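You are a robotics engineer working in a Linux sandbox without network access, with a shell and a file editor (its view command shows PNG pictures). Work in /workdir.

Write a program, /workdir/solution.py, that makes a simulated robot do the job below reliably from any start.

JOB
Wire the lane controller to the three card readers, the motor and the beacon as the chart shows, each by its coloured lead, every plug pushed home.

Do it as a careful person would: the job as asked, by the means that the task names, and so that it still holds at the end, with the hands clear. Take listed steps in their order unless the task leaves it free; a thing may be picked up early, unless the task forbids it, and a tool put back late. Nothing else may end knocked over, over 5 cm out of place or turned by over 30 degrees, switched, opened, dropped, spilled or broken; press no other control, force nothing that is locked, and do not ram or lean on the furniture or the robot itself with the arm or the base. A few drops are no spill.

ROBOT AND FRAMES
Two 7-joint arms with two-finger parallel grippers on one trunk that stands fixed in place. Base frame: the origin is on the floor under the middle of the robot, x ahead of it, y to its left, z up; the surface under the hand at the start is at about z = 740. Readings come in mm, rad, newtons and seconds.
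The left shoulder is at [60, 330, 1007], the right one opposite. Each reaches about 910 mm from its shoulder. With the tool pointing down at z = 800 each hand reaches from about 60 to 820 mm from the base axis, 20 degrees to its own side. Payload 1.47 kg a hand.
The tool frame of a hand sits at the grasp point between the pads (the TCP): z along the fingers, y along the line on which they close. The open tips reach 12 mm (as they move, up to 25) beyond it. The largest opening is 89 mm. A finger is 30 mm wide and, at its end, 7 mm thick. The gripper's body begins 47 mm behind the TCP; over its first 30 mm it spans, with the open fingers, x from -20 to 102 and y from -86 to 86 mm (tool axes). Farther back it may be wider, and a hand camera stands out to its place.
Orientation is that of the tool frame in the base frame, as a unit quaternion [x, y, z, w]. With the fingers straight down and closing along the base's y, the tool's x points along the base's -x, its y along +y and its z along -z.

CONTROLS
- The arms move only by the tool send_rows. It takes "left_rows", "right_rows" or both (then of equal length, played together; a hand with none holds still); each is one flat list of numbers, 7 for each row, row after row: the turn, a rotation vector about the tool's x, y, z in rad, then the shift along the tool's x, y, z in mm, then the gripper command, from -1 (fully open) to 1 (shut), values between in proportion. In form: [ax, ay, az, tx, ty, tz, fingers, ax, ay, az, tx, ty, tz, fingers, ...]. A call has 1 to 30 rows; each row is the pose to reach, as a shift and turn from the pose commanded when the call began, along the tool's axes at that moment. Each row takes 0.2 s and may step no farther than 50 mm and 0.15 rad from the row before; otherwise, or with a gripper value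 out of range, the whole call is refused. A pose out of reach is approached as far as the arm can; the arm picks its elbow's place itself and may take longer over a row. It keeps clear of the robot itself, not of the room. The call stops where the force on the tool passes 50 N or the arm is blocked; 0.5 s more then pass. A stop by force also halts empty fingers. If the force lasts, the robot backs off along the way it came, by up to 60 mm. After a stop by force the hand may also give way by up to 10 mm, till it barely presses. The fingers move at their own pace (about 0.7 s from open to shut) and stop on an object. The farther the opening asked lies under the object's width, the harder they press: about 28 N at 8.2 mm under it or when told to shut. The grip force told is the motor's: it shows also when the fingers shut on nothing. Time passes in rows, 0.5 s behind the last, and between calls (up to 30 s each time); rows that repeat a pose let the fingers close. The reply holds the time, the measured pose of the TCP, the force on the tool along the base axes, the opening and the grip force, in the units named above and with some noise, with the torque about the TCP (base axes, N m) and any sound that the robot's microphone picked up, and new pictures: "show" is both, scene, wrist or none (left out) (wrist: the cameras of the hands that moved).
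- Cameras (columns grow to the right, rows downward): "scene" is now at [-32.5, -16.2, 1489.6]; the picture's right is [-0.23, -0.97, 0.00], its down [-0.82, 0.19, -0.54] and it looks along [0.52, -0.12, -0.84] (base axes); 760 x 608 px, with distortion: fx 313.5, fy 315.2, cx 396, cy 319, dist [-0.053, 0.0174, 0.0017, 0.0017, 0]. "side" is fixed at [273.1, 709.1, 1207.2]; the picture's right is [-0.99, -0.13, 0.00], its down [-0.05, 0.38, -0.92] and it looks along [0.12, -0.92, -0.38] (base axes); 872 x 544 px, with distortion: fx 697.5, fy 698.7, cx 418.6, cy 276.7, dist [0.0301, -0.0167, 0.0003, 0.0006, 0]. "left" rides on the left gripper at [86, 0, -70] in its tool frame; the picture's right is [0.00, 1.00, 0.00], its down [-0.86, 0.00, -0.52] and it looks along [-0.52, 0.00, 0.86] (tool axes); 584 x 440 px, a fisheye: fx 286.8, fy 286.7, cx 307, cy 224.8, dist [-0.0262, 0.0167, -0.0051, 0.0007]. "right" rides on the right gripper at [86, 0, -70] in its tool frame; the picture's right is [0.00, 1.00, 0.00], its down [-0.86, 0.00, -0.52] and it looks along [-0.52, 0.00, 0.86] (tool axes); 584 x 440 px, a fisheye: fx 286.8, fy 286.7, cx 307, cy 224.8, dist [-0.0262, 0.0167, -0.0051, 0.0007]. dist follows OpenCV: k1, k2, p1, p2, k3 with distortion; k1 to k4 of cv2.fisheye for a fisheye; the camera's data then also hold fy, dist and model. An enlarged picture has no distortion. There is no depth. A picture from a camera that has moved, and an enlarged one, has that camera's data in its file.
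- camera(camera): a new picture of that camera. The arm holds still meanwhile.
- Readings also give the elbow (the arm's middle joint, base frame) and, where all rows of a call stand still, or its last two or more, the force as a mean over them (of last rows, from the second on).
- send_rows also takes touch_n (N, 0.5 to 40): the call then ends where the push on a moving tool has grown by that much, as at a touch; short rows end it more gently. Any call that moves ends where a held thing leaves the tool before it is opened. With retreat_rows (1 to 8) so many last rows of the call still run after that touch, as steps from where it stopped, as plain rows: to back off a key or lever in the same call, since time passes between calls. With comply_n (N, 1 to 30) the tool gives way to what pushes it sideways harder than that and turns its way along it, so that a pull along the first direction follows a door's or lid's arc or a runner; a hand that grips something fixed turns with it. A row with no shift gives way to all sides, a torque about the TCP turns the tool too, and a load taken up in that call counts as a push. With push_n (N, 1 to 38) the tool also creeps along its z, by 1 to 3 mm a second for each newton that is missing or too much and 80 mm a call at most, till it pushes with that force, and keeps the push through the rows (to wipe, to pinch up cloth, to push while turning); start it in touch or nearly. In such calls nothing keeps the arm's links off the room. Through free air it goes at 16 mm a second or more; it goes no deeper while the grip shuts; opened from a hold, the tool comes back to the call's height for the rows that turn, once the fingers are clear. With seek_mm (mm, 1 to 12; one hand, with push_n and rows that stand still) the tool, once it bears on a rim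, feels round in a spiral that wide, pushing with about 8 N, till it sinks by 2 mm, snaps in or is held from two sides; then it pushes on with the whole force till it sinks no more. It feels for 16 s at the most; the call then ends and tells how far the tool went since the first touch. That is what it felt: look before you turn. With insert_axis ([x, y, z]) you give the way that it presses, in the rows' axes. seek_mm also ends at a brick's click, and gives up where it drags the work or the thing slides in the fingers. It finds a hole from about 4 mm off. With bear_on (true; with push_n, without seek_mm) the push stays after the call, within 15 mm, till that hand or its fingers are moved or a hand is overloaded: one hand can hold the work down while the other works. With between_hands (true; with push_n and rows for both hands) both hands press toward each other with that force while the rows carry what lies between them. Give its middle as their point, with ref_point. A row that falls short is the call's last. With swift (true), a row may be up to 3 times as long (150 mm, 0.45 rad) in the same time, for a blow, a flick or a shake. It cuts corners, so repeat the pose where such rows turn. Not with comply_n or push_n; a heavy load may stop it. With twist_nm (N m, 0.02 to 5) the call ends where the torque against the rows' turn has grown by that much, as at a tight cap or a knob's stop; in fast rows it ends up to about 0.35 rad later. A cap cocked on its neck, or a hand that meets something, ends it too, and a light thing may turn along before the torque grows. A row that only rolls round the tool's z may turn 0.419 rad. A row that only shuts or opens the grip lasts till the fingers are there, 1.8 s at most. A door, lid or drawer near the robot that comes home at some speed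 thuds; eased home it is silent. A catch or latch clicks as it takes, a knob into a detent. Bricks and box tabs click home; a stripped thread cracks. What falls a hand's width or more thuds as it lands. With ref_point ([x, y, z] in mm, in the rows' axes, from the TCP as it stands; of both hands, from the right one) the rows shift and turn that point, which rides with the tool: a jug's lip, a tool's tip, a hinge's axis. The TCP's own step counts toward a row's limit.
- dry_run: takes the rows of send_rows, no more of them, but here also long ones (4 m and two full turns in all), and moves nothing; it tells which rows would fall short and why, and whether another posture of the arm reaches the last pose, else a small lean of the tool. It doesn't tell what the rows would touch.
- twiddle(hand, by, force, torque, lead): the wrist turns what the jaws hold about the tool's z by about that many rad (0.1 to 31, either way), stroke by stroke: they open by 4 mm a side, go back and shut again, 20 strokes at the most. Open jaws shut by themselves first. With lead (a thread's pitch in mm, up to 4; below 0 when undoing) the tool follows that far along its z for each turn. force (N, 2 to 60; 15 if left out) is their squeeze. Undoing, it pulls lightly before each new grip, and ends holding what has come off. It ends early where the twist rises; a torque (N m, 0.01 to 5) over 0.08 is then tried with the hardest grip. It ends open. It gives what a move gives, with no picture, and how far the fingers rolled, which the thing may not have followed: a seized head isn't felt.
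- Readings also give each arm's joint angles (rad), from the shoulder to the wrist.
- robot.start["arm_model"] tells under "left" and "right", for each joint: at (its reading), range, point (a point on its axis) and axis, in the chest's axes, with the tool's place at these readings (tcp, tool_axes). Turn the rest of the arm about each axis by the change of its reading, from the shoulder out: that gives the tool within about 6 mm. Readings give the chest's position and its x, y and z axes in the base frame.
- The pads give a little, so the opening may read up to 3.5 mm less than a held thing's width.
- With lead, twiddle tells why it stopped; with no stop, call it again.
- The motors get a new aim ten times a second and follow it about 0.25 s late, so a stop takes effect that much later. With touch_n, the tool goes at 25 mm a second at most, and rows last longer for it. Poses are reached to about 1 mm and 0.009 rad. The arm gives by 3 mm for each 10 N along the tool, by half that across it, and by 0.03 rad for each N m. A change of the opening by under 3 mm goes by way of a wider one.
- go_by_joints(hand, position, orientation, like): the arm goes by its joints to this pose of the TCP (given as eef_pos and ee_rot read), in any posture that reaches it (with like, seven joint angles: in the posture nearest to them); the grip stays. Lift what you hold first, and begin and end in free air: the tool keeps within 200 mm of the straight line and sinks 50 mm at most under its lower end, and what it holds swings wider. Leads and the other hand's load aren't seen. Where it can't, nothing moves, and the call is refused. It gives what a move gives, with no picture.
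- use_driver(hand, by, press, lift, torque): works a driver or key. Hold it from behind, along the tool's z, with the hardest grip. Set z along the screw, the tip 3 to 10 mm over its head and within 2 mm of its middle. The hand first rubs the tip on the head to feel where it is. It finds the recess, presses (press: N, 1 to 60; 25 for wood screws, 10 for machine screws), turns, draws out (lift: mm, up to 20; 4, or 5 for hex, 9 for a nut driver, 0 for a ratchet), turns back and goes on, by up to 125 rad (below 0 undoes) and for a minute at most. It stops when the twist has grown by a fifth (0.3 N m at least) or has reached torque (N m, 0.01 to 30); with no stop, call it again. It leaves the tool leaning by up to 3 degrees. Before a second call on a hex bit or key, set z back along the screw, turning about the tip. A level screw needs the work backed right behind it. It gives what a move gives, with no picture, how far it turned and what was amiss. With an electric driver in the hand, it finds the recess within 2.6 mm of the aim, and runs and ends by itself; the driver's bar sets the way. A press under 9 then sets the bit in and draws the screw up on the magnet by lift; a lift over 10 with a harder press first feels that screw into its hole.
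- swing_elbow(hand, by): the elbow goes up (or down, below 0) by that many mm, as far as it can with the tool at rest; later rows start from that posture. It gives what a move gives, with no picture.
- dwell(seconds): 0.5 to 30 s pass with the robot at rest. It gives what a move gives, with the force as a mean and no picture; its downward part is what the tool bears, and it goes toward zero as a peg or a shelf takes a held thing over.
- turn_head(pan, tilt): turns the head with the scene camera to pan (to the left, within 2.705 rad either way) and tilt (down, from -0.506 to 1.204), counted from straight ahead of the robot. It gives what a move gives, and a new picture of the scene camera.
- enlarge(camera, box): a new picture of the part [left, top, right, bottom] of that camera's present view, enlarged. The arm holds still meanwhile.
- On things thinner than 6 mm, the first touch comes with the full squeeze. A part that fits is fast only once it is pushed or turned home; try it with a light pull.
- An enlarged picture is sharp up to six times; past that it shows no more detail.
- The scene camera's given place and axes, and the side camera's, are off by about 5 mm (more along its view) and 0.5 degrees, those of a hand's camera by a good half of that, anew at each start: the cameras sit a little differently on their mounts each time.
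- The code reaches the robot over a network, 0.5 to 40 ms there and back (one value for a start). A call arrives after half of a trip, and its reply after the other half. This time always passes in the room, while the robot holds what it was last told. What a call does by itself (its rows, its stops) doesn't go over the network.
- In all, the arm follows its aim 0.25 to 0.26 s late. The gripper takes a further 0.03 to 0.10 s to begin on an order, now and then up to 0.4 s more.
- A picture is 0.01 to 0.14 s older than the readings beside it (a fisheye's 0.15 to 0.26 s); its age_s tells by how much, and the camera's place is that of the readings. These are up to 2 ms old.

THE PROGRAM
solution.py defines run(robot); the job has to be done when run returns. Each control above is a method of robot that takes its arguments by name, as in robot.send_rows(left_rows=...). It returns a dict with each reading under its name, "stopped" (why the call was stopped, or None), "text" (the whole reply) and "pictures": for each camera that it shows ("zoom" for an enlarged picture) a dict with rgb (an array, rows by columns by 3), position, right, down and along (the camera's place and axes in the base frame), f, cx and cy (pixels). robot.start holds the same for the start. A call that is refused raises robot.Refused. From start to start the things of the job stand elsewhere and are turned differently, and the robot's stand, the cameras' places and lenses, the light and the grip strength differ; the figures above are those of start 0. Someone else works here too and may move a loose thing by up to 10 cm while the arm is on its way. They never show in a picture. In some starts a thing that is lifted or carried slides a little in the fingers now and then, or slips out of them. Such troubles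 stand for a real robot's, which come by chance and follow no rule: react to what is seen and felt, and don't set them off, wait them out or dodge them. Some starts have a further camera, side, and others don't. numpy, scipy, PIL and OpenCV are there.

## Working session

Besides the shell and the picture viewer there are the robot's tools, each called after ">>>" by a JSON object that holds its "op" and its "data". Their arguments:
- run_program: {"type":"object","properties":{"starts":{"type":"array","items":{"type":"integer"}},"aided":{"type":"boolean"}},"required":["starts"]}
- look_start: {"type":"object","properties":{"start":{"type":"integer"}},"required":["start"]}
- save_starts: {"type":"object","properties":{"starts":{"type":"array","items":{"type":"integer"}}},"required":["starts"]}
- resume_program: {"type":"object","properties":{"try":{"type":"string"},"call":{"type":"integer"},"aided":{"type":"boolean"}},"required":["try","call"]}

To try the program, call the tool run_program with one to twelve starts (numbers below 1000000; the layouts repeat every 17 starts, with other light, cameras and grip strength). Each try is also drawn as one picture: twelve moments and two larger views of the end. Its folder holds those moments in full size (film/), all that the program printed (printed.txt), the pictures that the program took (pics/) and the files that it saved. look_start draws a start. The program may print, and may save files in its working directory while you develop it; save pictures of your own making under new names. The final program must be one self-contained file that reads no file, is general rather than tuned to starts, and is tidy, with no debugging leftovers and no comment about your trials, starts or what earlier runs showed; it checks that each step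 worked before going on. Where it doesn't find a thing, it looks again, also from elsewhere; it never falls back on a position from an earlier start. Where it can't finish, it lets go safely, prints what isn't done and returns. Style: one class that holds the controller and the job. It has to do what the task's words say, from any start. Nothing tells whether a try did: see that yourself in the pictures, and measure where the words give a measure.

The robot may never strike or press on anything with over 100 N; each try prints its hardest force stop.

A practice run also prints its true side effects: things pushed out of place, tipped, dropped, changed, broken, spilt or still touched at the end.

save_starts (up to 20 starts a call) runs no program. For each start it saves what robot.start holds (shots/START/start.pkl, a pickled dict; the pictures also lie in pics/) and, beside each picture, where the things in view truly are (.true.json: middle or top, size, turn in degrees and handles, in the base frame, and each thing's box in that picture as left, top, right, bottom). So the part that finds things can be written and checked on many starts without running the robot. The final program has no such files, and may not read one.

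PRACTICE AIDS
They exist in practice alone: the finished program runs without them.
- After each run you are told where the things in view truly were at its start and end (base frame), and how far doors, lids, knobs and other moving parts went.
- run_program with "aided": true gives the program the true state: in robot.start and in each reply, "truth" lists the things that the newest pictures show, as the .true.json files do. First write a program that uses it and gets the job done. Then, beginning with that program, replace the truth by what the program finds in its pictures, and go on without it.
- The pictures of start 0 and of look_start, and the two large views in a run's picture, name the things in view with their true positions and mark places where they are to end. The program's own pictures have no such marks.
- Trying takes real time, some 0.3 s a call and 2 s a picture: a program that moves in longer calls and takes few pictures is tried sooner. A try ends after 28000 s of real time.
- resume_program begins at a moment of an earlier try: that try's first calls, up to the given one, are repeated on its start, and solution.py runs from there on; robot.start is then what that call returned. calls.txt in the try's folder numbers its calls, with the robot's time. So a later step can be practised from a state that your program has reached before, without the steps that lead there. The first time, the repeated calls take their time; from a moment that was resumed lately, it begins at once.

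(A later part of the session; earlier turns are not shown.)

```bash
cd /workdir && cat src/c_look.py && cat dev/t_glare.py
```

```text
    # ---- Looking

    @staticmethod
    def axes_of(picture):
        """A camera's axes, as columns: right, down and along its view."""
        return Rotation.from_matrix(np.transpose([picture[name] for name in ("right", "down", "along")])).as_matrix()

    def view_of(self, camera, picture, mount=None):
        """An enlarged picture with its camera's data, corrected for the way that camera is mounted."""
        mount = self.mounts[camera] if mount is None else mount
        axes = self.axes_of(picture)
        return Record(camera=camera, picture=picture, rgb=picture["rgb"], shares={}, f=picture["f"],
                      centre=np.array([picture["cx"], picture["cy"]]) - 0.5,
                      place=picture["position"] + axes @ mount[:3],
                      axes=axes @ Rotation.from_rotvec(mount[3:]).as_matrix())

    def look(self, camera, points):
        """Takes an enlarged picture that just holds some points."""
        lens = self.lenses[camera]
        if camera in HANDS:
            place, axes = self.tool(camera)
            place, axes = place + axes @ self.eyes[camera][0], axes @ self.eyes[camera][1]
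        else:
            place, axes = lens["position"], self.axes_of(lens)
        local = (np.reshape(points, (-1, 3)) - place) @ axes
        off_axis = np.arccos(unit(local)[:, 2:])
        radius = off_axis if lens.get("model") == "fisheye" else np.tan(off_axis)
        radius = radius * (1 + lens.get("dist", [0])[0] * radius ** 2)
        pixels = [lens["cx"], lens["cy"]] + lens["f"] * radius * unit(local[:, :2] + 1e-9)
        size = np.array(lens["rgb"].shape[1::-1])
        low = np.clip(pixels.min(axis=0), 0, size - 40)
        high = np.clip(pixels.max(axis=0), low + 40, size)
        reply = self.call("enlarge", camera=camera, box=[int(edge) for edge in (*low, *high)])
        return self.view_of(camera, reply["pictures"]["zoom"])

    def turn_head(self, target):
        """Turns the scene camera toward a point."""
        way = target - self.lenses["scene"]["position"]
        reply = self.call("turn_head", pan=float(np.arctan2(way[1], way[0])),
                          tilt=float(np.arctan2(-way[2], np.hypot(way[0], way[1]))))
        self.lenses["scene"] = reply["pictures"]["scene"]

    @property
    def row_axes(self):
        """The ways into the sockets, along their row to the left, and up, as rows."""
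        return np.array([heading(self.row_yaw), heading(self.row_yaw + np.pi / 2), UP])

    def around(self, point, depths, sides, heights):
        """The corners of a block, given in the axes of the socket row from a point."""
        return point + np.array(list(product(depths, sides, heights))) @ self.row_axes

    def depth(self, points):
        """How far points lie beyond the sockets' faces; below zero in front of them."""
        return (points - self.row_middle) @ self.row_axes[0]

    def side(self, points):
        """How far points lie to the left of the middle of the socket row."""
        return (points - self.row_middle) @ self.row_axes[1]

    # ---- Sockets

    def front(self, view, middle, width, height, grain):
        """The upright plane through a point as seen from the front: its grid and its grey values."""
        grid = sheet(middle, -self.row_axes[1], -UP, width, height, grain)
        return grid, flatten(view, view.rgb.mean(axis=2, dtype=np.float32), grid)

    def find_holes(self, view, middle, width, height):
        """The solid dark spots of a socket's size on an even, light ground near an upright plane."""
        grid, grey = self.front(view, middle, width, height, 0.4)
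        grey = cv2.GaussianBlur(grey, (0, 0), 1.0)
        ground = cv2.morphologyEx(grey.astype(np.uint8), cv2.MORPH_CLOSE, np.ones((45, 45), np.uint8))
        spots = []
        for share in (0.7, 0.62, 0.54, 0.46, 0.38):
            for blob in blobs(grey < share * ground, 70, 1700):
                extent = (np.ptp(blob, axis=0) + 1) * grid.grain
                misfit, kind = min((np.abs(np.log(extent / size)).max(), kind) for kind, size in HOLES.items())
                low, high = np.maximum(blob.min(axis=0) - 9, 0), blob.max(axis=0) + 10
                patch = grey[low[1]:high[1], low[0]:high[0]]
                rim = np.concatenate([patch[0], patch[-1], patch[:, 0], patch[:, -1]])
                dark = np.percentile(grey[blob[:, 1], blob[:, 0]], 30)
                if (misfit < 0.35 and dark < min(0.65 * np.median(rim), 0.8 * np.percentile(rim, 10))
                        and len(blob) > 0.95 * cv2.contourArea(cv2.convexHull(blob))):
                    spots.append((misfit, kind, on_sheet(grid, blob.mean(axis=0))))
        holes = []
        for _, kind, place in sorted(spots, key=lambda spot: spot[0]):
            if all(np.linalg.norm(place - hole.place) > 6 for hole in holes):
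                holes.append(Record(kind=kind, place=place, view=view, pixel=project(view, place)))
        return holes

    def line_up(self, holes):
        """Groups the holes that stand in one line into sockets, from left to right."""
        places = np.array([drop(hole.view, hole.place, TABLE + SOCKET_HEIGHT) for hole in holes])
        best = []
        for one, other in combinations(places, 2):
            if abs(one[1] - other[1]) < 100 + abs(one[0] - other[0]):
                continue
            members = np.flatnonzero(np.abs((places - one) @ np.cross(unit(other - one), UP)) < 5)
            sockets = []
            for index in sorted(members, key=lambda member: -places[member, 1]):
                if not sockets or np.linalg.norm(sockets[-1].place - places[index]) > 30:
                    sockets.append(Record(kind=holes[index].kind, place=places[index], sightings=[],
                                          pushed=False, wired=False, home=None))
                sockets[-1].sightings.append(holes[index])
            best = max(best, sockets, key=len)
        return best

    def find_sockets(self):
        """Finds the row of sockets with the scene camera; looks closer and wider if some are missing."""
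        holes = []
        for depths, sides, span in (([650], [350, -70, -490], 250),
                                    ([550, 750], [560, 280, 0, -280, -560], 170),
                                    ([400, 620, 840], [700, 420, 140, -140, -420, -700], 170)):
            for depth, side in product(depths, sides):
                middle = np.array([depth, side, TABLE + SOCKET_HEIGHT])
                if len(depths) > 1:
                    self.turn_head(middle)
                view = self.look("scene", self.around(middle, [-140, 140], [-span, span], [0]))
                holes += self.find_holes(view, middle, 2.6 * span, 440)
            self.sockets = self.line_up(holes)
            if len(self.sockets) == SOCKET_COUNT:
                self.fit_row()
                return
        raise Trouble(f"{len(self.sockets)} sockets were found instead of {SOCKET_COUNT}")

    def fit_row(self):
        """Notes the middle of the socket row and the way that it faces."""
        places = np.array([socket.place for socket in self.sockets])
        self.row_yaw = -np.arctan(np.polyfit(places[:, 1], places[:, 0], 1)[0])
        self.row_middle = places.mean(axis=0)

    def sight_holes(self, hand, aim, yaw, lean, slope, distance):
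        """The holes that a hand's camera sees round a point, from a given direction or one near it that is in reach."""
        for share, turn in product((1, 0.8, 0.65), SIDE[hand] * np.array([0, 0.35, -0.35])):
            pose = np.array([0, 0, 0, self.row_yaw + yaw + turn, share * lean, 0])
            sight = heading(pose[3]) * np.sin(share * slope) - UP * np.cos(share * slope)
            pose[:3] = aim - distance * sight - tool_axes(pose) @ self.eyes[hand][0]
            if self.reaches(hand, pose):
                self.approach(hand, pose)
                return self.find_holes(self.look(hand, self.around(aim, [0], [-125, 125], [-30, 35])), aim, 360, 130)
        return []

    def note_holes(self, holes):
        """Adds holes to the sightings of the sockets that they match, if the whole row is shifted to suit most."""
        pairs = [(hole, socket, way) for hole, socket in product(holes, self.sockets) if hole.kind == socket.kind
                 and np.linalg.norm(way := drop(hole.view, hole.place, socket.place[2]) - socket.place) < 70]
        agreeing = ([pair for pair in pairs if apart(pair[2], shift) < 14] for _, _, shift in pairs)
        for hole, socket, _ in max(agreeing, key=len, default=[]):
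            socket.sightings.append(hole)

    def adjust(self):
        """Fits the cameras' mounts and the sockets, in a nearly straight row, to all sightings together."""
        cameras = list(self.mounts)
        doubt = np.ravel([[5, 5, 8, 0.009, 0.009, 0.009]] + [[2.5, 2.5, 4, 0.005, 0.005, 0.005]] * 2)
        sightings = [(index, hole) for index, socket in enumerate(self.sockets) for hole in socket.sightings]
        views = {id(hole.view): hole.view for _, hole in sightings}
        rough = np.ravel([socket.place for socket in self.sockets])

        def misses(values):
            mounts, places = dict(zip(cameras, values[:18].reshape(3, 6))), values[18:].reshape(-1, 3)
            moved = {key: self.view_of(view.camera, view.picture, mounts[view.camera]) for key, view in views.items()}
            pixels = [project(moved[id(hole.view)], places[index]) - hole.pixel for index, hole in sightings]
            kinks = np.diff(np.diff(places[:, ::2], axis=0) / np.diff(places[:, 1:2], axis=0), axis=0)
            return np.concatenate([np.ravel(pixels) / 0.4, values[:18] / doubt, np.ravel(kinks) / 0.01,
                                   places[:, 2] - TABLE - SOCKET_HEIGHT])

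        fit = least_squares(misses, np.concatenate([np.zeros(18), rough]), loss="soft_l1", f_scale=2.0, x_scale="jac")
        self.mounts = dict(zip(cameras, fit.x[:18].reshape(3, 6)))
        for socket, place in zip(self.sockets, fit.x[18:].reshape(-1, 3)):
            socket.place = place
        self.fit_row()

    def measure_sockets(self):
        """Measures the sockets with both hands' cameras, which calibrates all three cameras as well."""
        for farther in (1, 1.2, 1.4):
            holes = []
            for hand in HANDS:
                row = [socket.place for socket in self.sockets[::SIDE[hand]]]
                outer, inner = (row[0] + row[2]) / 2, row[4]
                for aim, yaw, lean, slope, distance in (
                        (outer, 0.3, 0.55, 0.62, 230), (outer, -0.45, 0.85, 0.85, 235), (inner, -0.75, 0.5, 0.58, 200),
                        (inner, -0.1, 0.85, 0.8, 230), (inner, 0.35, 0.5, 0.55, 190)):
                    with suppress(Trouble):
                        holes += self.sight_holes(hand, aim, SIDE[hand] * yaw, lean, slope, distance * farther)
            self.note_holes(holes)
            self.adjust()
            seen = sum(any(hole.view.camera in HANDS for hole in socket.sightings) for socket in self.sockets)
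            if seen == SOCKET_COUNT:
                break
        if seen < SOCKET_COUNT / 2:
            raise Trouble("the hands' cameras saw too few of the sockets")
"""sheet of glaring pictures with their colour masks"""
import sys; sys.path.insert(0,'dev')
from off import *
from PIL import ImageDraw
R=pickle.load(open('v/expo.pkl','rb'))
ALL=[x for o in R for x in o]
TINT={'red':(255,0,0),'orange':(255,120,0),'yellow':(255,255,0),'green':(0,200,0),'blue':(0,80,255)}
def tile(p,size=230,f=None):
    rgb=np.array(Image.open(p).convert('RGB')); sh=(f or S.colours)(rgb)
    m=np.clip(sum(sh[c][...,None]*np.array(TINT[c]) for c in sh),0,255).astype(np.uint8)
    m[(sh['orange']>0.5)&(sh['yellow']>0.5)]=(255,200,200)
    out=[]
    for a in (rgb,m):
        im=Image.fromarray(a); im.thumbnail((size,size)); b=Image.new('RGB',(size,size)); b.paste(im); out.append(b)
    ImageDraw.Draw(out[1]).text((2,2),p.split('/')[1][9:]+' '+p.split('/')[-1][:3],fill=(255,255,255))
    return np.hstack([np.array(b) for b in out])
if __name__=='__main__':
    if sys.argv[1]=='a': P=[x[0] for x in ALL if '204010' in x[0] and x[3]>0.3 and x[1]>62][::int(sys.argv[2])]
    elif sys.argv[1]=='s': P=[x[0] for x in ALL if x[2] and x[3]>0.1][::int(sys.argv[2])]
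    else: P=[x[0] for x in ALL if '204010' not in x[0] and not x[2] and x[3]>0.3 and x[1]>62][::int(sys.argv[2])]
    print(len(P)); T=[tile(p) for p in P[:28]]
    save([T[i:i+4] for i in range(0,len(T),4)])
```

```bash
cd /workdir && cat src/d_chart.py src/e_plugs.py
```

```text
    # ---- The chart

    def labels_of(self, socket):
        """The lettering on the plate above a socket, from each picture that shows the socket."""
        views = [self.view_of(hole.view.camera, hole.view.picture) for hole in socket.sightings]
        return [lettering(-self.front(view, socket.place + 19 * UP, 54, 17, 0.25)[1]) for view in views]

    def chart_ends(self, view):
        """For each colour, the lettering at the two ends of its line on the chart."""
        lines = {}
        for colour, share in colours(view.rgb).items():
            line = max(blobs(share > 0.5), key=lambda blob: np.ptp(blob[:, 0]), default=None)
            if line is None or np.ptp(line[:, 0]) < 80:
                return {}
            across = line[:, 0]
            lines[colour] = [line[across < across.min() + 5].mean(axis=0), line[across > across.max() - 5].mean(axis=0)]
        order = sorted(lines, key=lambda colour: lines[colour][0][1])
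        warp, _ = cv2.findHomography(np.reshape([lines[colour] for colour in order], (-1, 2)),
                                     np.array([[x, 30.0 + 60 * row] for row in range(len(order)) for x in (110, 350)]))
        chart = cv2.warpPerspective(view.rgb.min(axis=2), warp, (510, 60 * len(order)))
        return {colour: [lettering(row[:, :104]), lettering(row[:, 356:])]
                for colour, row in zip(order, np.split(chart, len(order)))}

    def match_chart(self, view):
        """The two sockets of each lead, by the likeness of the chart's lettering to that on their plates."""
        ends = self.chart_ends(view)
        if not ends:
            return None
        labels = [self.labels_of(socket) for socket in self.sockets]
        likeness = np.array([[max(alike(word, label) for label in seen) for seen in labels]
                             for pair in ends.values() for word in pair])
        rows, chosen = linear_sum_assignment(-likeness)
        pairs = {colour: [self.sockets[index] for index in pair] for colour, pair in zip(ends, chosen.reshape(-1, 2))}
        if likeness[rows, chosen].mean() > 0.55 and all(one.kind == other.kind for one, other in pairs.values()):
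            return pairs
        return None

    def read_chart(self):
        """Reads the chart behind the sockets; looks wider, and with the head turned to it, if that fails."""
        for shift, span in ((0, 280), (0, 380), (180, 330), (-180, 330)):
            middle = self.around(self.row_middle, [190], [shift], [170])[0]
            if span > 300:
                self.turn_head(middle)
            pairs = self.match_chart(self.look("scene", self.around(middle, [-60, 60], [-span, span], [-140, 140])))
            if pairs:
                return pairs
        raise Trouble("the chart couldn't be read")

    # ---- Plugs

    @staticmethod
    def outline(view, kind, pose, pixels, blur):
        """How much of the coloured part of a plug at a pose each of some pixels shows."""
        axes = plug_axes(pose)
        body, relief, pin = (inside(project(view, pose[:3] + part @ axes.T), pixels, blur) for part in plug_parts(kind))
        pin_in_front = (view.place - pose[:3]) @ axes[:, 0] > PLUGS[kind].body[0]
        return np.maximum(body, relief) * (1 - pin * pin_in_front)

    @staticmethod
    def shares(view, colour):
        """How much each pixel of a view shows a lead's colour, another lead's, and anything at all."""
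        if not view.shares:
            each = colours(view.rgb)
            leads = sum(each.values())
            view.shares = {name: cv2.merge([own, leads - own, np.ones_like(own)]) for name, own in each.items()}
        return view.shares[colour]

    def sample(self, views, colour, points):
        """How much any of some views shows a lead's colour, and that of other leads, at a table of points."""
        seen = np.max([cv2.remap(self.shares(view, colour), project(view, points).astype(np.float32), None,
                                 cv2.INTER_LINEAR) for view in views], axis=0)
        return seen[..., 0], seen[..., 1]

    def patch(self, view, colour, place, grain):
        """The pixels round a place, how much they show a lead's colour, and which no other lead hides."""
        sight = unit(place - view.place)
        across = unit(np.cross(sight, view.axes[:, 1]))
        fine = sheet(place, across, np.cross(sight, across), 60, 60, grain / 3)
        shares = cv2.blur(flatten(view, self.shares(view, colour), fine), (3, 3))[1::3, 1::3].reshape(-1, 3)
        points = on_sheet(fine, np.indices(fine.size).T[1::3, 1::3].reshape(-1, 2))
        own, other, seen = shares.T
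        return Record(view=view, pixels=project(view, points), own=own, known=(seen > 0.99) & (other < 0.15),
                      scale=view.f / ((place - view.place) @ view.axes[:, 2]))

    def fit_plug(self, views, colour, guess, doubt, grains):
        """Fits a plug's outline to pictures, from a guess with a doubt for each of its six values."""
        kind, pose, free = self.wiring[colour][0].kind, np.array(guess, float), np.flatnonzero(doubt)

        def drawn(patch, blur, part=slice(None)):
            return self.outline(patch.view, kind, pose, patch.pixels[part], blur * patch.scale)

        def misses(changes, patches, grain):
            pose[free] = guess[free] + changes * doubt[free]
            return np.concatenate([changes * 0.5] + [drawn(patch, 0.8 * grain, patch.near) - patch.own[patch.near]
                                                     for patch in patches])

        changes = np.zeros(len(free))
        for grain in grains:
            patches = [self.patch(view, colour, pose[:3], grain) for view in views]
            for patch in patches:
                patch.near = patch.known & (drawn(patch, 3 * grain) > 0.05)
            changes = least_squares(misses, changes, args=(patches, grain), ftol=1e-3, max_nfev=15).x
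            pose[free] = guess[free] + changes * doubt[free]
        fits = []
        for patch in patches:
            model, near = drawn(patch, 0.8 * grain), patch.known & (drawn(patch, 3) > 0.1)
            fits.append(np.minimum(model, patch.own)[near].sum() / (np.maximum(model, patch.own)[near].sum() + 1e-6))
        return Record(colour=colour, kind=kind, pose=pose, fit=min(fits), socket=None, covered=False, flanked=False)

    def fit_either_way(self, views, colour, guess, doubt, grains):
        """Fits a plug as it was guessed and turned about, and gives the better fit."""
        fits = (self.fit_plug(views, colour, guess + [0, 0, 0, turn, 0, 0], doubt, grains) for turn in (0, np.pi))
        return max(fits, key=lambda plug: plug.fit)

    def find_plugs(self, view, colour, grid):
        """The plugs of a colour that lie on a level grid in front of the sockets, the clearest first."""
        own, other, _ = cv2.split((flatten(view, self.shares(view, colour), grid) > 0.4).astype(np.uint8))
        disc = cv2.getStructuringElement(cv2.MORPH_ELLIPSE, (int(9 / grid.grain) | 1,) * 2)
        thickness = cv2.distanceTransform(own | cv2.morphologyEx(own, cv2.MORPH_CLOSE, disc) & other, cv2.DIST_L2, 5)
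        kind, plugs = self.wiring[colour][0].kind, []
        for _ in range(8):
            _, most, _, peak = cv2.minMaxLoc(thickness)
            if most * grid.grain < 5:
                break
            core = np.argwhere(thickness > most - 1.5 / grid.grain)[:, ::-1]
            cell = core[np.linalg.norm(core - peak, axis=1) * grid.grain < 16].mean(axis=0)
            cv2.circle(thickness, np.round(cell).astype(int), int(13 / grid.grain), 0, -1)
            place = on_sheet(grid, cell)
            if self.depth(place) > 0:
                continue
            patch = self.patch(view, colour, place, 1.5)
            worth = (patch.own - 0.5) * patch.known
            guesses = [np.array([*place, yaw, 0, 0]) for yaw in np.arange(16) * np.pi / 8]
            best = max(guesses, key=lambda pose: self.outline(view, kind, pose, patch.pixels, patch.scale) @ worth)
            rough = self.fit_either_way([view], colour, best, LYING, (1.5,))
            plug = self.fit_plug([view], colour, rough.pose, LYING, (0.9,))
            new = all(apart(plug.pose, known.pose) > 11 for known in plugs)
            if new and plug.fit > 0.6 and self.depth(plug.pose[:3]) < -6:
                plugs.append(plug)
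        return sorted(plugs, key=lambda plug: -plug.fit)

    def trace(self, plug, length):
        """Follows a lead from the tail of a plug, also under other leads; gives rows of x, y, z and heading."""
        tail = plug.pose[:3] - heading(plug.pose[3]) * (PLUGS[plug.kind].body[0] + RELIEF_LENGTH)
        kinks, turns = np.linspace(-2.4, 2.4, 7), np.linspace(-0.48, 0.48, 13)
        courses = np.array([[[*tail[:2], TABLE + 3, plug.pose[3] + np.pi + kink]] for kink in kinks])
        scores = -2 * np.abs(kinks)
        for _ in range(length // TRACE_STEP):
            yaws = courses[:, -1, 3:] + turns
            places = courses[:, -1:, :3] + TRACE_STEP * heading(yaws)
            own, other = np.mean([self.sample(self.overview, plug.colour, places + shift * heading(yaws + np.pi / 2))
                                  for shift in (-1.5, 0, 1.5)], axis=0)
            gains = np.ravel(scores[:, None] + own + 0.6 * other - 2 * turns ** 2)
            ends, order = np.dstack([places, yaws]).reshape(-1, 4), np.argsort(-gains)
            _, distinct = np.unique(np.round(ends[order] / [2, 2, 1, 0.2]), axis=0, return_index=True)
            kept = order[np.sort(distinct)[:300]]
            courses, scores = np.hstack([courses[kept // len(turns)], ends[kept, None]]), gains[kept]
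        return courses[0, 1:]

    def far_end(self, plug):
        """A stand-in for the unseen plug at the other end of a lead, where that lead is last seen."""
        course = self.trace(plug, LEAD_REACH)
        own, _ = self.sample(self.overview, plug.colour, course[None, :, :3])
        x, y, _, yaw = course[np.flatnonzero(own > 0.5).max(initial=0)]
        return Record(colour=plug.colour, kind=plug.kind, pose=np.array([x, y, TABLE + 7, yaw, 0, 0]),
                      fit=0, socket=None, covered=True, flanked=True)

    def note_leads(self, view, plug):
        """Notes whether a lead covers a plug, and how much flanks it, left and right, where the fingers come down."""
        points, along, across = footprint(plug.pose[:3], plug.pose[3], np.arange(-21, 23), np.arange(-27, 28))
        own, other = self.sample([view], plug.colour, points)
        own = own * (self.outline(view, plug.kind, plug.pose, project(view, points).reshape(-1, 2),
                                  view.f / apart(view.place, plug.pose)).reshape(own.shape) < 0.02)
        on_top = np.abs(across) <= np.where(np.abs(along) < 14, 6, 2)
        flanks = [(side * across > 6) & (along < 12) for side in (1, -1)]
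        plug.covered = ((other[on_top] > 0.5).sum() > 10
                        or min((own[flank & (np.abs(across) < 21)] > 0.5).sum() for flank in flanks) > 12)
        plug.flanks = np.array([((own + other)[flank] > 0.5).sum() for flank in flanks])
        plug.flanked = plug.flanks.max() > 6

    def find_lead(self, view, colour, spot):
        """The place and heading of a lead, a little to either side of a spot where it was seen."""
        finds = []
        for aside, turn in product(np.arange(-24, 24.1, 0.5), np.linspace(-0.45, 0.45, 7)):
            place = spot[:3] + aside * heading(spot[3] + np.pi / 2)
            points, _, _ = footprint(place, spot[3] + turn, np.arange(-10, 11), np.linspace(-2, 2, 9))
            cover = self.sample([view], colour, points)[0].mean()
            finds.append(Record(cost=0.015 * abs(aside) + 0.2 * abs(turn) - cover, spot=[*place, spot[3] + turn]))
        if cheapest(finds).cost > -0.35:
            raise Trouble(f"the {colour} lead isn't where it was seen")
        return np.array(cheapest(finds).spot)

    def pinch_crowding(self, views, colour, spot, yaw, span):
        """The area of leads where fingers would come down at a spot of a lead, other than that stretch of it."""
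        points, _, _ = footprint(spot[:3], yaw, np.arange(14 - span, span + 4), np.arange(-span, span + 1))
        own, other = self.sample(views, colour, points)
        along, across = ((points - spot[:3]) @ heading(spot[3] + turn) for turn in (0, np.pi / 2))
        return int((own * (np.abs(across) > 5 + along ** 2 / 35) + other > 0.5).sum())
```

```bash
cd /workdir && cat src/b_motion.py src/f_hands.py
```

```text
class Wirer:
    """Controls the robot and does the job."""

    def __init__(self, robot):
        self.robot = robot
        self.reading = robot.start
        self.opening = dict.fromkeys(HANDS, FULL_OPENING)
        self.lenses = dict(robot.start["pictures"])
        self.mounts = {camera: np.zeros(6) for camera in ("scene", *HANDS)}
        self.shoulders = {hand: np.add(robot.start["chest position"], robot.start["arm_model"][hand]["point"][0])
                          for hand in HANDS}
        self.eyes = {}
        for hand in HANDS:
            place, axes = self.tool(hand)
            lens = self.lenses[hand]
            self.eyes[hand] = ((lens["position"] - place) @ axes, axes.T @ self.axes_of(lens))
        self.parked = set()
        self.row_yaw, self.row_middle = 0.0, None
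        self.sockets = []
        self.wiring = {}
        self.overview = []
        self.held = None
        self.snaps = 0
        self.setbacks = []

    # ---- Moving

    def call(self, control, **arguments):
        """Uses a control of the robot, keeps its readings and counts the snaps that it hears."""
        reply = getattr(self.robot, control)(**arguments)
        self.reading = {**self.reading, **reply}
        self.snaps += any(line.startswith("heard") and "snap" in line for line in reply["text"].splitlines())
        return reply

    def tool(self, hand):
        """The measured place and axes of a tool."""
        return (np.array(self.reading[f"{hand}_eef_pos"], float),
                Rotation.from_quat(self.reading[f"{hand}_ee_rot"]).as_matrix())

    def bearing(self, hand, place):
        """The heading from a shoulder to a place; the wrist turns half a turn either way from it."""
        way = place[:2] - self.shoulders[hand][:2]
        return np.arctan2(way[1], way[0])

    def unwound(self, hand, pose):
        """The same pose with its yaw within the wrist's range."""
        pose = np.array(pose, float)
        bearing = self.bearing(hand, pose)
        pose[3] = bearing + wrap(pose[3] - bearing)
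        return pose

    def pose(self, hand):
        """The measured pose of a hand."""
        return self.unwound(hand, hand_pose(*self.tool(hand)))

    def reaches(self, hand, pose):
        """Whether a pose is well within the reach of an arm and the range of its wrist."""
        along = tool_axes(pose)[:, 2]
        way = pose[:3] - 247 * along - self.shoulders[hand]
        stretch = np.hypot(way @ along, np.linalg.norm(np.cross(way, along)) - 76)
        return 170 < stretch < 632 and abs(wrap(pose[3] - self.bearing(hand, pose))) < 2.85

    def rows(self, hand, poses):
        """The rows that lead from the measured pose through some poses."""
        place, axes = self.tool(hand)
        fingers = 1 - 2 * self.opening[hand] / FULL_OPENING
        rows = [[*Rotation.from_matrix(axes.T @ tool_axes(pose)).as_rotvec(), *((pose[:3] - place) @ axes), fingers]
                for pose in poses]
        return {f"{hand}_rows": np.ravel(rows).tolist()}

    def move(self, hand, *goals, step=35.0, turn=0.12, rest=2, **options):
        """Moves a hand along straight lines through some poses. False if it was stopped or fell short."""
        self.parked.discard(hand)
        path = [self.pose(hand)]
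        for goal in goals:
            change = self.unwound(hand, goal) - path[-1]
            count = int(max(np.linalg.norm(change[:3]) / step, np.abs(change[3:]).sum() / turn)) + 1
            path.extend(path[-1] + np.outer(np.arange(1, count + 1) / count, change))
        path = path[1:] + path[-1:] * rest
        for part in np.array_split(path, -(-len(path) // 28)):
            stopped = self.call("send_rows", **self.rows(hand, part), **options)["stopped"]
            miss = self.pose(hand) - part[-1]
            if stopped or np.linalg.norm(miss[:3]) > 8 or np.abs(wrap(miss[3:])).max() > 0.05:
                return False
        return True

    def reach(self, hand, *goals, **options):
        """Moves a hand through some poses and makes sure that it got there."""
        if not self.move(hand, *goals, **options):
            raise Trouble(f"the {hand} hand {'was stopped' if self.reading['stopped'] else 'fell short'}")

    def ease(self, hand, *goals):
        """Takes a hand gently and exactly through some poses nearby, unless something is in the way."""
        *way, goal = goals
        if self.move(hand, *way, raised(goal, 1), step=4, touch_n=5) or self.pose(hand)[2] < goal[2] + 2:
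            self.move(hand, goal)
        if apart(self.pose(hand), goal) > 2.5 or np.linalg.norm(self.reading[f"{hand}_force"]) > 7:
            raise Trouble(f"the {hand} hand met something")

    def set_fingers(self, hand, opening):
        """Opens or shuts a hand and gives the opening that it then has."""
        self.opening[hand] = opening
        self.move(hand, self.pose(hand), rest=3)
        return self.reading[f"{hand}_width"]

    def swing(self, hand, pose):
        """Takes a hand by its joints to a pose in free air, with the elbow up, where it keeps off the walls."""
        self.parked.discard(hand)
        bearing = self.bearing(hand, pose)
        self.call("go_by_joints", hand=hand, position=pose[:3].tolist(),
                  orientation=Rotation.from_matrix(tool_axes(pose)).as_quat().tolist(),
                  like=[-SIDE[hand] * bearing, 0.2, 0, 1.6, 0, 1.3, SIDE[hand] * wrap(pose[3] - bearing)])

    def travel(self, hand, pose):
        """Lifts an empty hand and takes it to a pose high over the table, in stages if it can't in one."""
        here = self.pose(hand)
        if here[2] < TRANSIT - 15:
            self.move(hand, raised(here, 30), self.over(hand, here), rest=0)
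        for stages in (1, 2, 4):
            with suppress(self.robot.Refused):
                for stage in np.linspace(self.pose(hand), self.unwound(hand, pose), stages + 1)[1:]:
                    self.swing(hand, stage)
                return
        self.move(hand, pose)

    def over(self, hand, pose):
        """Where a hand travels to and from a pose: higher, and a little toward its shoulder."""
        return shifted(pose, max(TRANSIT - pose[2], 0) * UP - 30 * heading(self.bearing(hand, pose)))

    def park(self, hand):
        """Takes an empty hand up and to its own side, out of the scene camera's view."""
        if hand not in self.parked:
            self.travel(hand, np.array([300, SIDE[hand] * 460, TABLE + 280, 0, 0, 0]))
            self.parked.add(hand)

    def stand_clear(self):
        """Parks both hands."""
        for hand in HANDS:
            self.park(hand)

    def approach(self, hand, pose):
        """Brings an empty hand to a pose above the table, with the other one out of its way."""
        self.park(OTHER[hand])
        here = self.pose(hand)
        if apart(here, pose) > 140 or np.abs(wrap(here[3:] - pose[3:])).max() > 0.3:
            self.travel(hand, self.over(hand, pose))
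        self.reach(hand, pose, rest=3)
    # ---- Grips

    def clears_boxes(self, pose, margin=5):
        """Whether a gripper at a pose keeps off the boxes, the things on them, the chart and the wired plugs."""
        points = pose[:3] + gripper_outline() @ tool_axes(pose).T
        depth, height = self.depth(points) + margin, points[:, 2] - TABLE
        taken = [self.side(socket.place) for socket in self.sockets if socket.wired]
        at_plug = (np.abs(self.side(points)[:, None] - taken) < 11).any(axis=1)
        return not ((depth > -45) & (height < 50) & at_plug | (depth > 0) & (height < 73)
                    | (depth > 11) & (height < 108) | (depth > 113)).any()

    def can_take(self, hand, grip, margin=5):
        """Whether a hand can look at a grip on the table and then take it, clear of the boxes and the other arm."""
        return (SIDE[hand] * grip[1] > -220 and self.depth(grip[:3]) > TABLE_FRONT and self.reaches(hand, grip)
                and self.reaches(hand, self.hover_pose(grip, 40)) and self.clears_boxes(grip, margin))

    def hover_pose(self, grip, back):
        """A pose above a grip and so far back from it; a higher one where the boxes are near."""
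        pose = shifted(grip, 62 * UP - back * heading(grip[3]))
        if not all(self.clears_boxes(shifted(pose, way * heading(grip[3]))) for way in (0, back / 2, back)):
            pose[2] = max(pose[2], TABLE + 145)
        return pose

    @staticmethod
    def hold_for(plug, lean):
        """A grip a little behind a plug's front. The fingertips stay off the table, and above a flanking lead."""
        clearance = 4.4 if plug.flanked and lean < 0.3 else 2.2
        ahead = FINGER_HALF_WIDTH * np.cos(lean) + FINGER_LENGTH * np.sin(lean) - 10
        below = FINGER_LENGTH * np.cos(lean) + FINGER_HALF_WIDTH * np.sin(lean) + clearance - PLUGS[plug.kind].body[2]
        return Record(lean=lean, offset=np.array([ahead, 0, -below]) @ tool_axes([0, 0, 0, 0, lean, 0]))

    @staticmethod
    def hand_at(plug_pose, hold):
        """The pose of a hand that has a plug at some pose."""
        pose = np.array([*plug_pose[:4], hold.lean - plug_pose[4], 0])
        return shifted(pose, -tool_axes(pose) @ hold.offset)

    @staticmethod
    def pinch_at(place, yaw, lean):
        """The pose of a hand that has the lowest corners of its pads over a place, just off the table."""
        axes = tool_axes([*place, yaw, lean, 0])
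        x, y, _ = place - axes @ [3 - FINGER_HALF_WIDTH, 0, FINGER_LENGTH]
        return np.array([x, y, TABLE + 1.1 - (gripper_outline() @ axes[2]).min(), yaw, lean, 0])

    def hold_on(self, hand, plug_pose):
        """The grip that a hand has on a plug at some pose, which the pads keep in their middle."""
        pose = self.pose(hand)
        return Record(lean=pose[4] + plug_pose[4], offset=(plug_pose[:3] - pose[:3]) @ tool_axes(pose) * [1, 0, 1])

    def held_pose(self):
        """The pose of the plug that is held."""
        pose, hold = self.pose(self.held.hand), self.held.hold
        return np.array([*(pose[:3] + tool_axes(pose) @ hold.offset), pose[3], hold.lean - pose[4], 0])

    def seat(self, socket, back=0.0, up=0.0):
        """The pose of a plug that is home in a socket, or so far back and up from there."""
        place = self.around(socket.place, [-PLUGS[socket.kind].body[0] - back], [0], [up])[0]
        return np.array([*place, self.row_yaw, 0, 0])

    def in_line(self, socket, back, up=0.0):
        """The pose of the hand that has its plug in line with a socket, so far back and up from home."""
        return self.hand_at(self.seat(socket, back, up), self.held.hold)

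    def way_home(self, socket):
        """How much farther the held plug has to go into a socket."""
        return (self.seat(socket) - self.held_pose())[:3] @ self.row_axes[0]

    # ---- Handling

    def hover(self, hand, grip, back, place, span):
        """Looks at a place with a hand that stands above a grip and so far back from it, if it reaches there."""
        self.opening[hand] = WORK_OPENING
        pose = self.hover_pose(grip, back)
        self.approach(hand, pose if self.reaches(hand, pose) else self.hover_pose(grip, min(back, 40)))
        return self.look(hand, self.around(place, [-span, span], [-span, span], [0]))

    def lower(self, hand, grip):
        """Lowers a hovering hand to a grip."""
        if not self.clears_boxes(grip, 2):
            raise Trouble(f"the {hand} hand has no room there")
        self.reach(hand, raised(grip, self.pose(hand)[2] - grip[2]), raised(grip, 22))
        self.ease(hand, grip)

    def let_go(self, hand, back=35):
        """Opens a hand a little and draws it back along its fingers."""
        self.set_fingers(hand, WORK_OPENING)
        self.move(hand, shifted(self.pose(hand), -back * self.tool(hand)[1][:, 2]), step=12, rest=0)

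    def inspect(self, hand, plug, lean):
        """Measures a plug with a hand's camera: from above, and from the front unless it is in a socket."""
        hold = self.hold_for(plug, lean)
        for back in (100, 55):
            views = [self.hover(hand, self.hand_at(plug.pose, hold), back, plug.pose[:3], 70)]
            found = self.find_plugs(views[0], plug.colour, sheet(plug.pose[:3], *self.row_axes[:2], 140, 140, 0.7))
            seen = min(found, key=lambda other: apart(other.pose, plug.pose), default=None)
            if seen and apart(seen.pose, plug.pose) < 30:
                break
        else:
            raise Trouble(f"the {plug.colour} plug isn't where it was seen")
        if not plug.socket:
            views.append(self.hover(hand, self.hand_at(seen.pose, hold), 0, seen.pose[:3], 40))
            seen = self.fit_either_way(views, plug.colour, seen.pose, PROPPED, (1.5, 0.6))
            if abs(wrap(seen.pose[3] - self.pose(hand)[3])) > 1:
                self.approach(hand, self.hover_pose(self.hand_at(seen.pose, hold), 0))
            if not TABLE + 4 < seen.pose[2] < TABLE + 25:
                raise Trouble(f"the {plug.colour} plug doesn't lie on the table")
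            if seen.pose[2] < TABLE + 10.5:
                seen.pose[[2, 4]] = TABLE + 7, 0
        self.note_leads(views[0], seen)
        return seen

    def pick(self, step):
        """Takes a plug by its body. The fingers first close just short of it, to feel for a lead between them."""
        hand, plug = step.hand, self.inspect(step.hand, step.plug, step.lean)
        if plug.covered and not step.plug.socket:
            raise Trouble(f"a lead lies across the {plug.colour} plug")
        _, broad, narrow = 2 * np.array(PLUGS[plug.kind].body)
        aside = ((WORK_OPENING - broad) / 2 - 2.2) * (plug.flanks[1] - plug.flanks[0]) / (plug.flanks.sum() + 6)
        beside = shifted(plug.pose, aside * plug_axes(plug.pose)[:, 1])
        self.lower(hand, self.hand_at(beside, self.hold_for(plug, step.lean)))
        if plug.flanked and self.set_fingers(hand, broad + 1) > broad + 2:
            raise Trouble(f"a lead lies against the {plug.colour} plug")
        width = self.set_fingers(hand, 0)
        if not narrow - 1.2 < width < broad + 1.5:
            raise Trouble(f"the {hand} hand didn't get hold of the {plug.colour} plug")
        on_edge = abs(width - narrow) < abs(width - broad)
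        origin = self.seat(step.socket, 130, 7 - SOCKET_HEIGHT) if step.plug.socket else plug.pose
        self.held = Record(hand=hand, colour=plug.colour, origin=origin, on_edge=on_edge,
                           hold=self.hold_on(hand, raised(plug.pose, on_edge * (broad - narrow) / 2)))

    def carry(self, plug_pose):
        """Lifts the held plug over the wired ones and brings it to a pose, without tugging at its lead."""
        start, end = (np.array([*pose[:2], TABLE + 68, pose[3], 0, 0]) for pose in (self.held_pose(), plug_pose))
        clear = [shifted(pose, -max(self.depth(pose[:3]) + 60, 0) * self.row_axes[0]) for pose in (start, end)]
        way = [self.hand_at(pose, self.held.hold) for pose in (start, *clear, end, plug_pose)]
        tug = 5 + 2 * min(self.setbacks_at(self.held.origin), 3)
        self.reach(self.held.hand, *way, step=12, turn=0.1, touch_n=tug)

    def check_hold(self):
        """Looks whether the held plug has its bare pin ahead. A small slide in the fingers is allowed for."""
        hand, pose = self.held.hand, self.held_pose()
        view = self.look(hand, self.around(pose[:3], [-30, 30], [-30, 30], [0]))
        seen = self.fit_plug([view], self.held.colour, pose, HELD, (1.5, 0.6))
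        slide = (seen.pose[:3] - pose[:3]) @ heading(pose[3])
        pin, _, _ = footprint(seen.pose[:3], seen.pose[3], np.arange(17, 23), [-1, 0, 1])
        if seen.fit < 0.45 or not -3.5 < slide < 9 or self.sample([view], seen.colour, pin)[0].mean() > 0.5:
            raise Trouble(f"the {self.held.colour} plug doesn't sit right in the fingers")
        if abs(slide) > 1.5:
            self.held.hold = self.hold_on(hand, shifted(pose, slide * heading(pose[3])))

    def offer(self):
        """Holds a plug up in front of its lead's sockets, with its pin toward the other hand."""
        middle = np.mean([socket.place for socket in self.wiring[self.held.colour]], axis=0)
        place = self.around(middle, [-170], [-0.25 * middle[1]], [28])[0]
        level = np.array([*place, self.row_yaw - SIDE[self.held.hand] * np.pi / 2, 0, 0])
        self.carry(level)
        self.check_hold()
        tipped = level + [0, 0, 20, 0, -0.7, 0]
        self.reach(self.held.hand, self.hand_at(tipped, self.held.hold), step=12, turn=0.1, touch_n=5)

    def turn_flat(self):
        """Turns a plug that is offered on edge: the other hand twists it by its pin between the opened fingers."""
        hand, helper, colour, pose = self.held.hand, OTHER[self.held.hand], self.held.colour, self.held_pose()
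        shape = PLUGS["flat"]
        span = shape.body[0] + 3 + FINGER_LENGTH
        far, near, grip = (self.hand_at(pose, Record(lean=-np.pi / 2, offset=[0, 0, span + back]))
                           for back in (110, 20, 0))
        self.opening[helper] = WORK_OPENING
        try:
            self.travel(helper, far)
            self.reach(helper, near, step=20, rest=3)
            self.reach(helper, grip, step=4, touch_n=5)
            if abs(self.set_fingers(helper, 0) - 2 * shape.pin[2]) > 1.5:
                raise Trouble(f"the {helper} hand didn't get hold of the {colour} plug's pin")
            self.set_fingers(hand, WORK_OPENING + 4)
            self.reach(helper, *(twisted(grip, -SIDE[hand] * angle) for angle in np.linspace(0, np.pi / 2, 7)))
            place, axes = self.tool(helper)
            self.held.hold = self.hold_on(hand, np.array([*(place + span * axes[:, 2]), *pose[3:]]))
        finally:
            width = self.set_fingers(hand, 0)
            self.let_go(helper, 110)
            self.park(helper)
        if abs(width - 2 * shape.body[1]) > 1:
            raise Trouble(f"the {colour} plug wasn't turned flat")

    def push(self, socket):
        """Feels the held plug into the socket before it till it snaps, and presses it home.

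        One that doesn't go in is drawn back. One that sticks short of home is left there, to be gripped anew.
        """
        hand, colour, snaps = self.held.hand, self.held.colour, self.snaps
        for width in (4, 7):
            self.call("send_rows", **self.rows(hand, [self.pose(hand)] * 30), push_n=15, seek_mm=width,
                      insert_axis=(self.row_axes[0] @ self.tool(hand)[1]).tolist())
            short = self.way_home(socket)
            if self.snaps > snaps or short < 4.5:
                self.move(hand, *[shifted(self.pose(hand), 4 * self.row_axes[0])] * 3, self.pose(hand))
                home = self.snaps > snaps or socket.pushed and short < 1.2
                socket.pushed, socket.home, self.held = True, None if home else -np.inf, None
                if home:
                    return
                break
            back = PLUGS[socket.kind].pin[0] + 4
            drawn = shifted(self.pose(hand), (short - back) * self.row_axes[0])
            self.reach(hand, drawn, self.in_line(socket, back), step=4)
        raise Trouble(f"the {colour} plug didn't snap home")

    def wire(self, step):
        """Takes a plug to its socket and pushes it home. It comes down close to the face, to push leads aside."""
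        socket, pin = step.socket, PLUGS[step.socket.kind].pin[0]
        self.pick(step)
        if step.plug.socket:
            self.move(step.hand, self.in_line(socket, self.way_home(socket)), step=1, turn=0.04)
        else:
            if self.held.on_edge:
                self.offer()
                self.turn_flat()
            self.carry(self.seat(socket, pin + 19, 24))
            self.check_hold()
            self.ease(step.hand, self.in_line(socket, pin + 3.5, 18), self.in_line(socket, pin + 3.5))
        self.push(socket)

    def put_back(self):
        """Lays the held plug back where it lay, or else straight down."""
        try:
            self.carry(raised(self.held.origin, 1))
        except Trouble:
            pose = self.held_pose()
            pose[2] = TABLE + 8
            self.move(self.held.hand, self.hand_at(pose, self.held.hold), step=5, touch_n=5)

    def tow(self, step):
        """Pinches a lead behind a plug that can't be taken as it lies, and draws that plug to a free place."""
        hand, colour, grip = step.hand, step.plug.colour, step.pinch.grip
        eye = grip[:3] + tool_axes(grip) @ self.eyes[hand][0]
        view = self.hover(hand, grip, (eye - step.place[:3]) @ heading(grip[3]), step.place[:3], 50)
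        spot = self.find_lead(view, colour, step.place)
        grip = self.pinch_at(spot[:3], grip[3] + spot[3] - step.place[3], grip[4])
        if self.pinch_crowding([view], colour, spot, grip[3], 20) > step.pinch.crowding + 10:
            raise Trouble(f"the {colour} lead doesn't lie free where it was to be pinched")
        self.lower(hand, grip)
        if not 1.5 < self.set_fingers(hand, 0) < 6:
            raise Trouble(f"the {hand} hand didn't get hold of the {colour} lead")
        self.reach(hand, raised(grip, 20), raised(step.landing, 20), step=8, turn=0.08, touch_n=5)
        self.move(hand, raised(step.landing, 6), step=4, touch_n=4)
```

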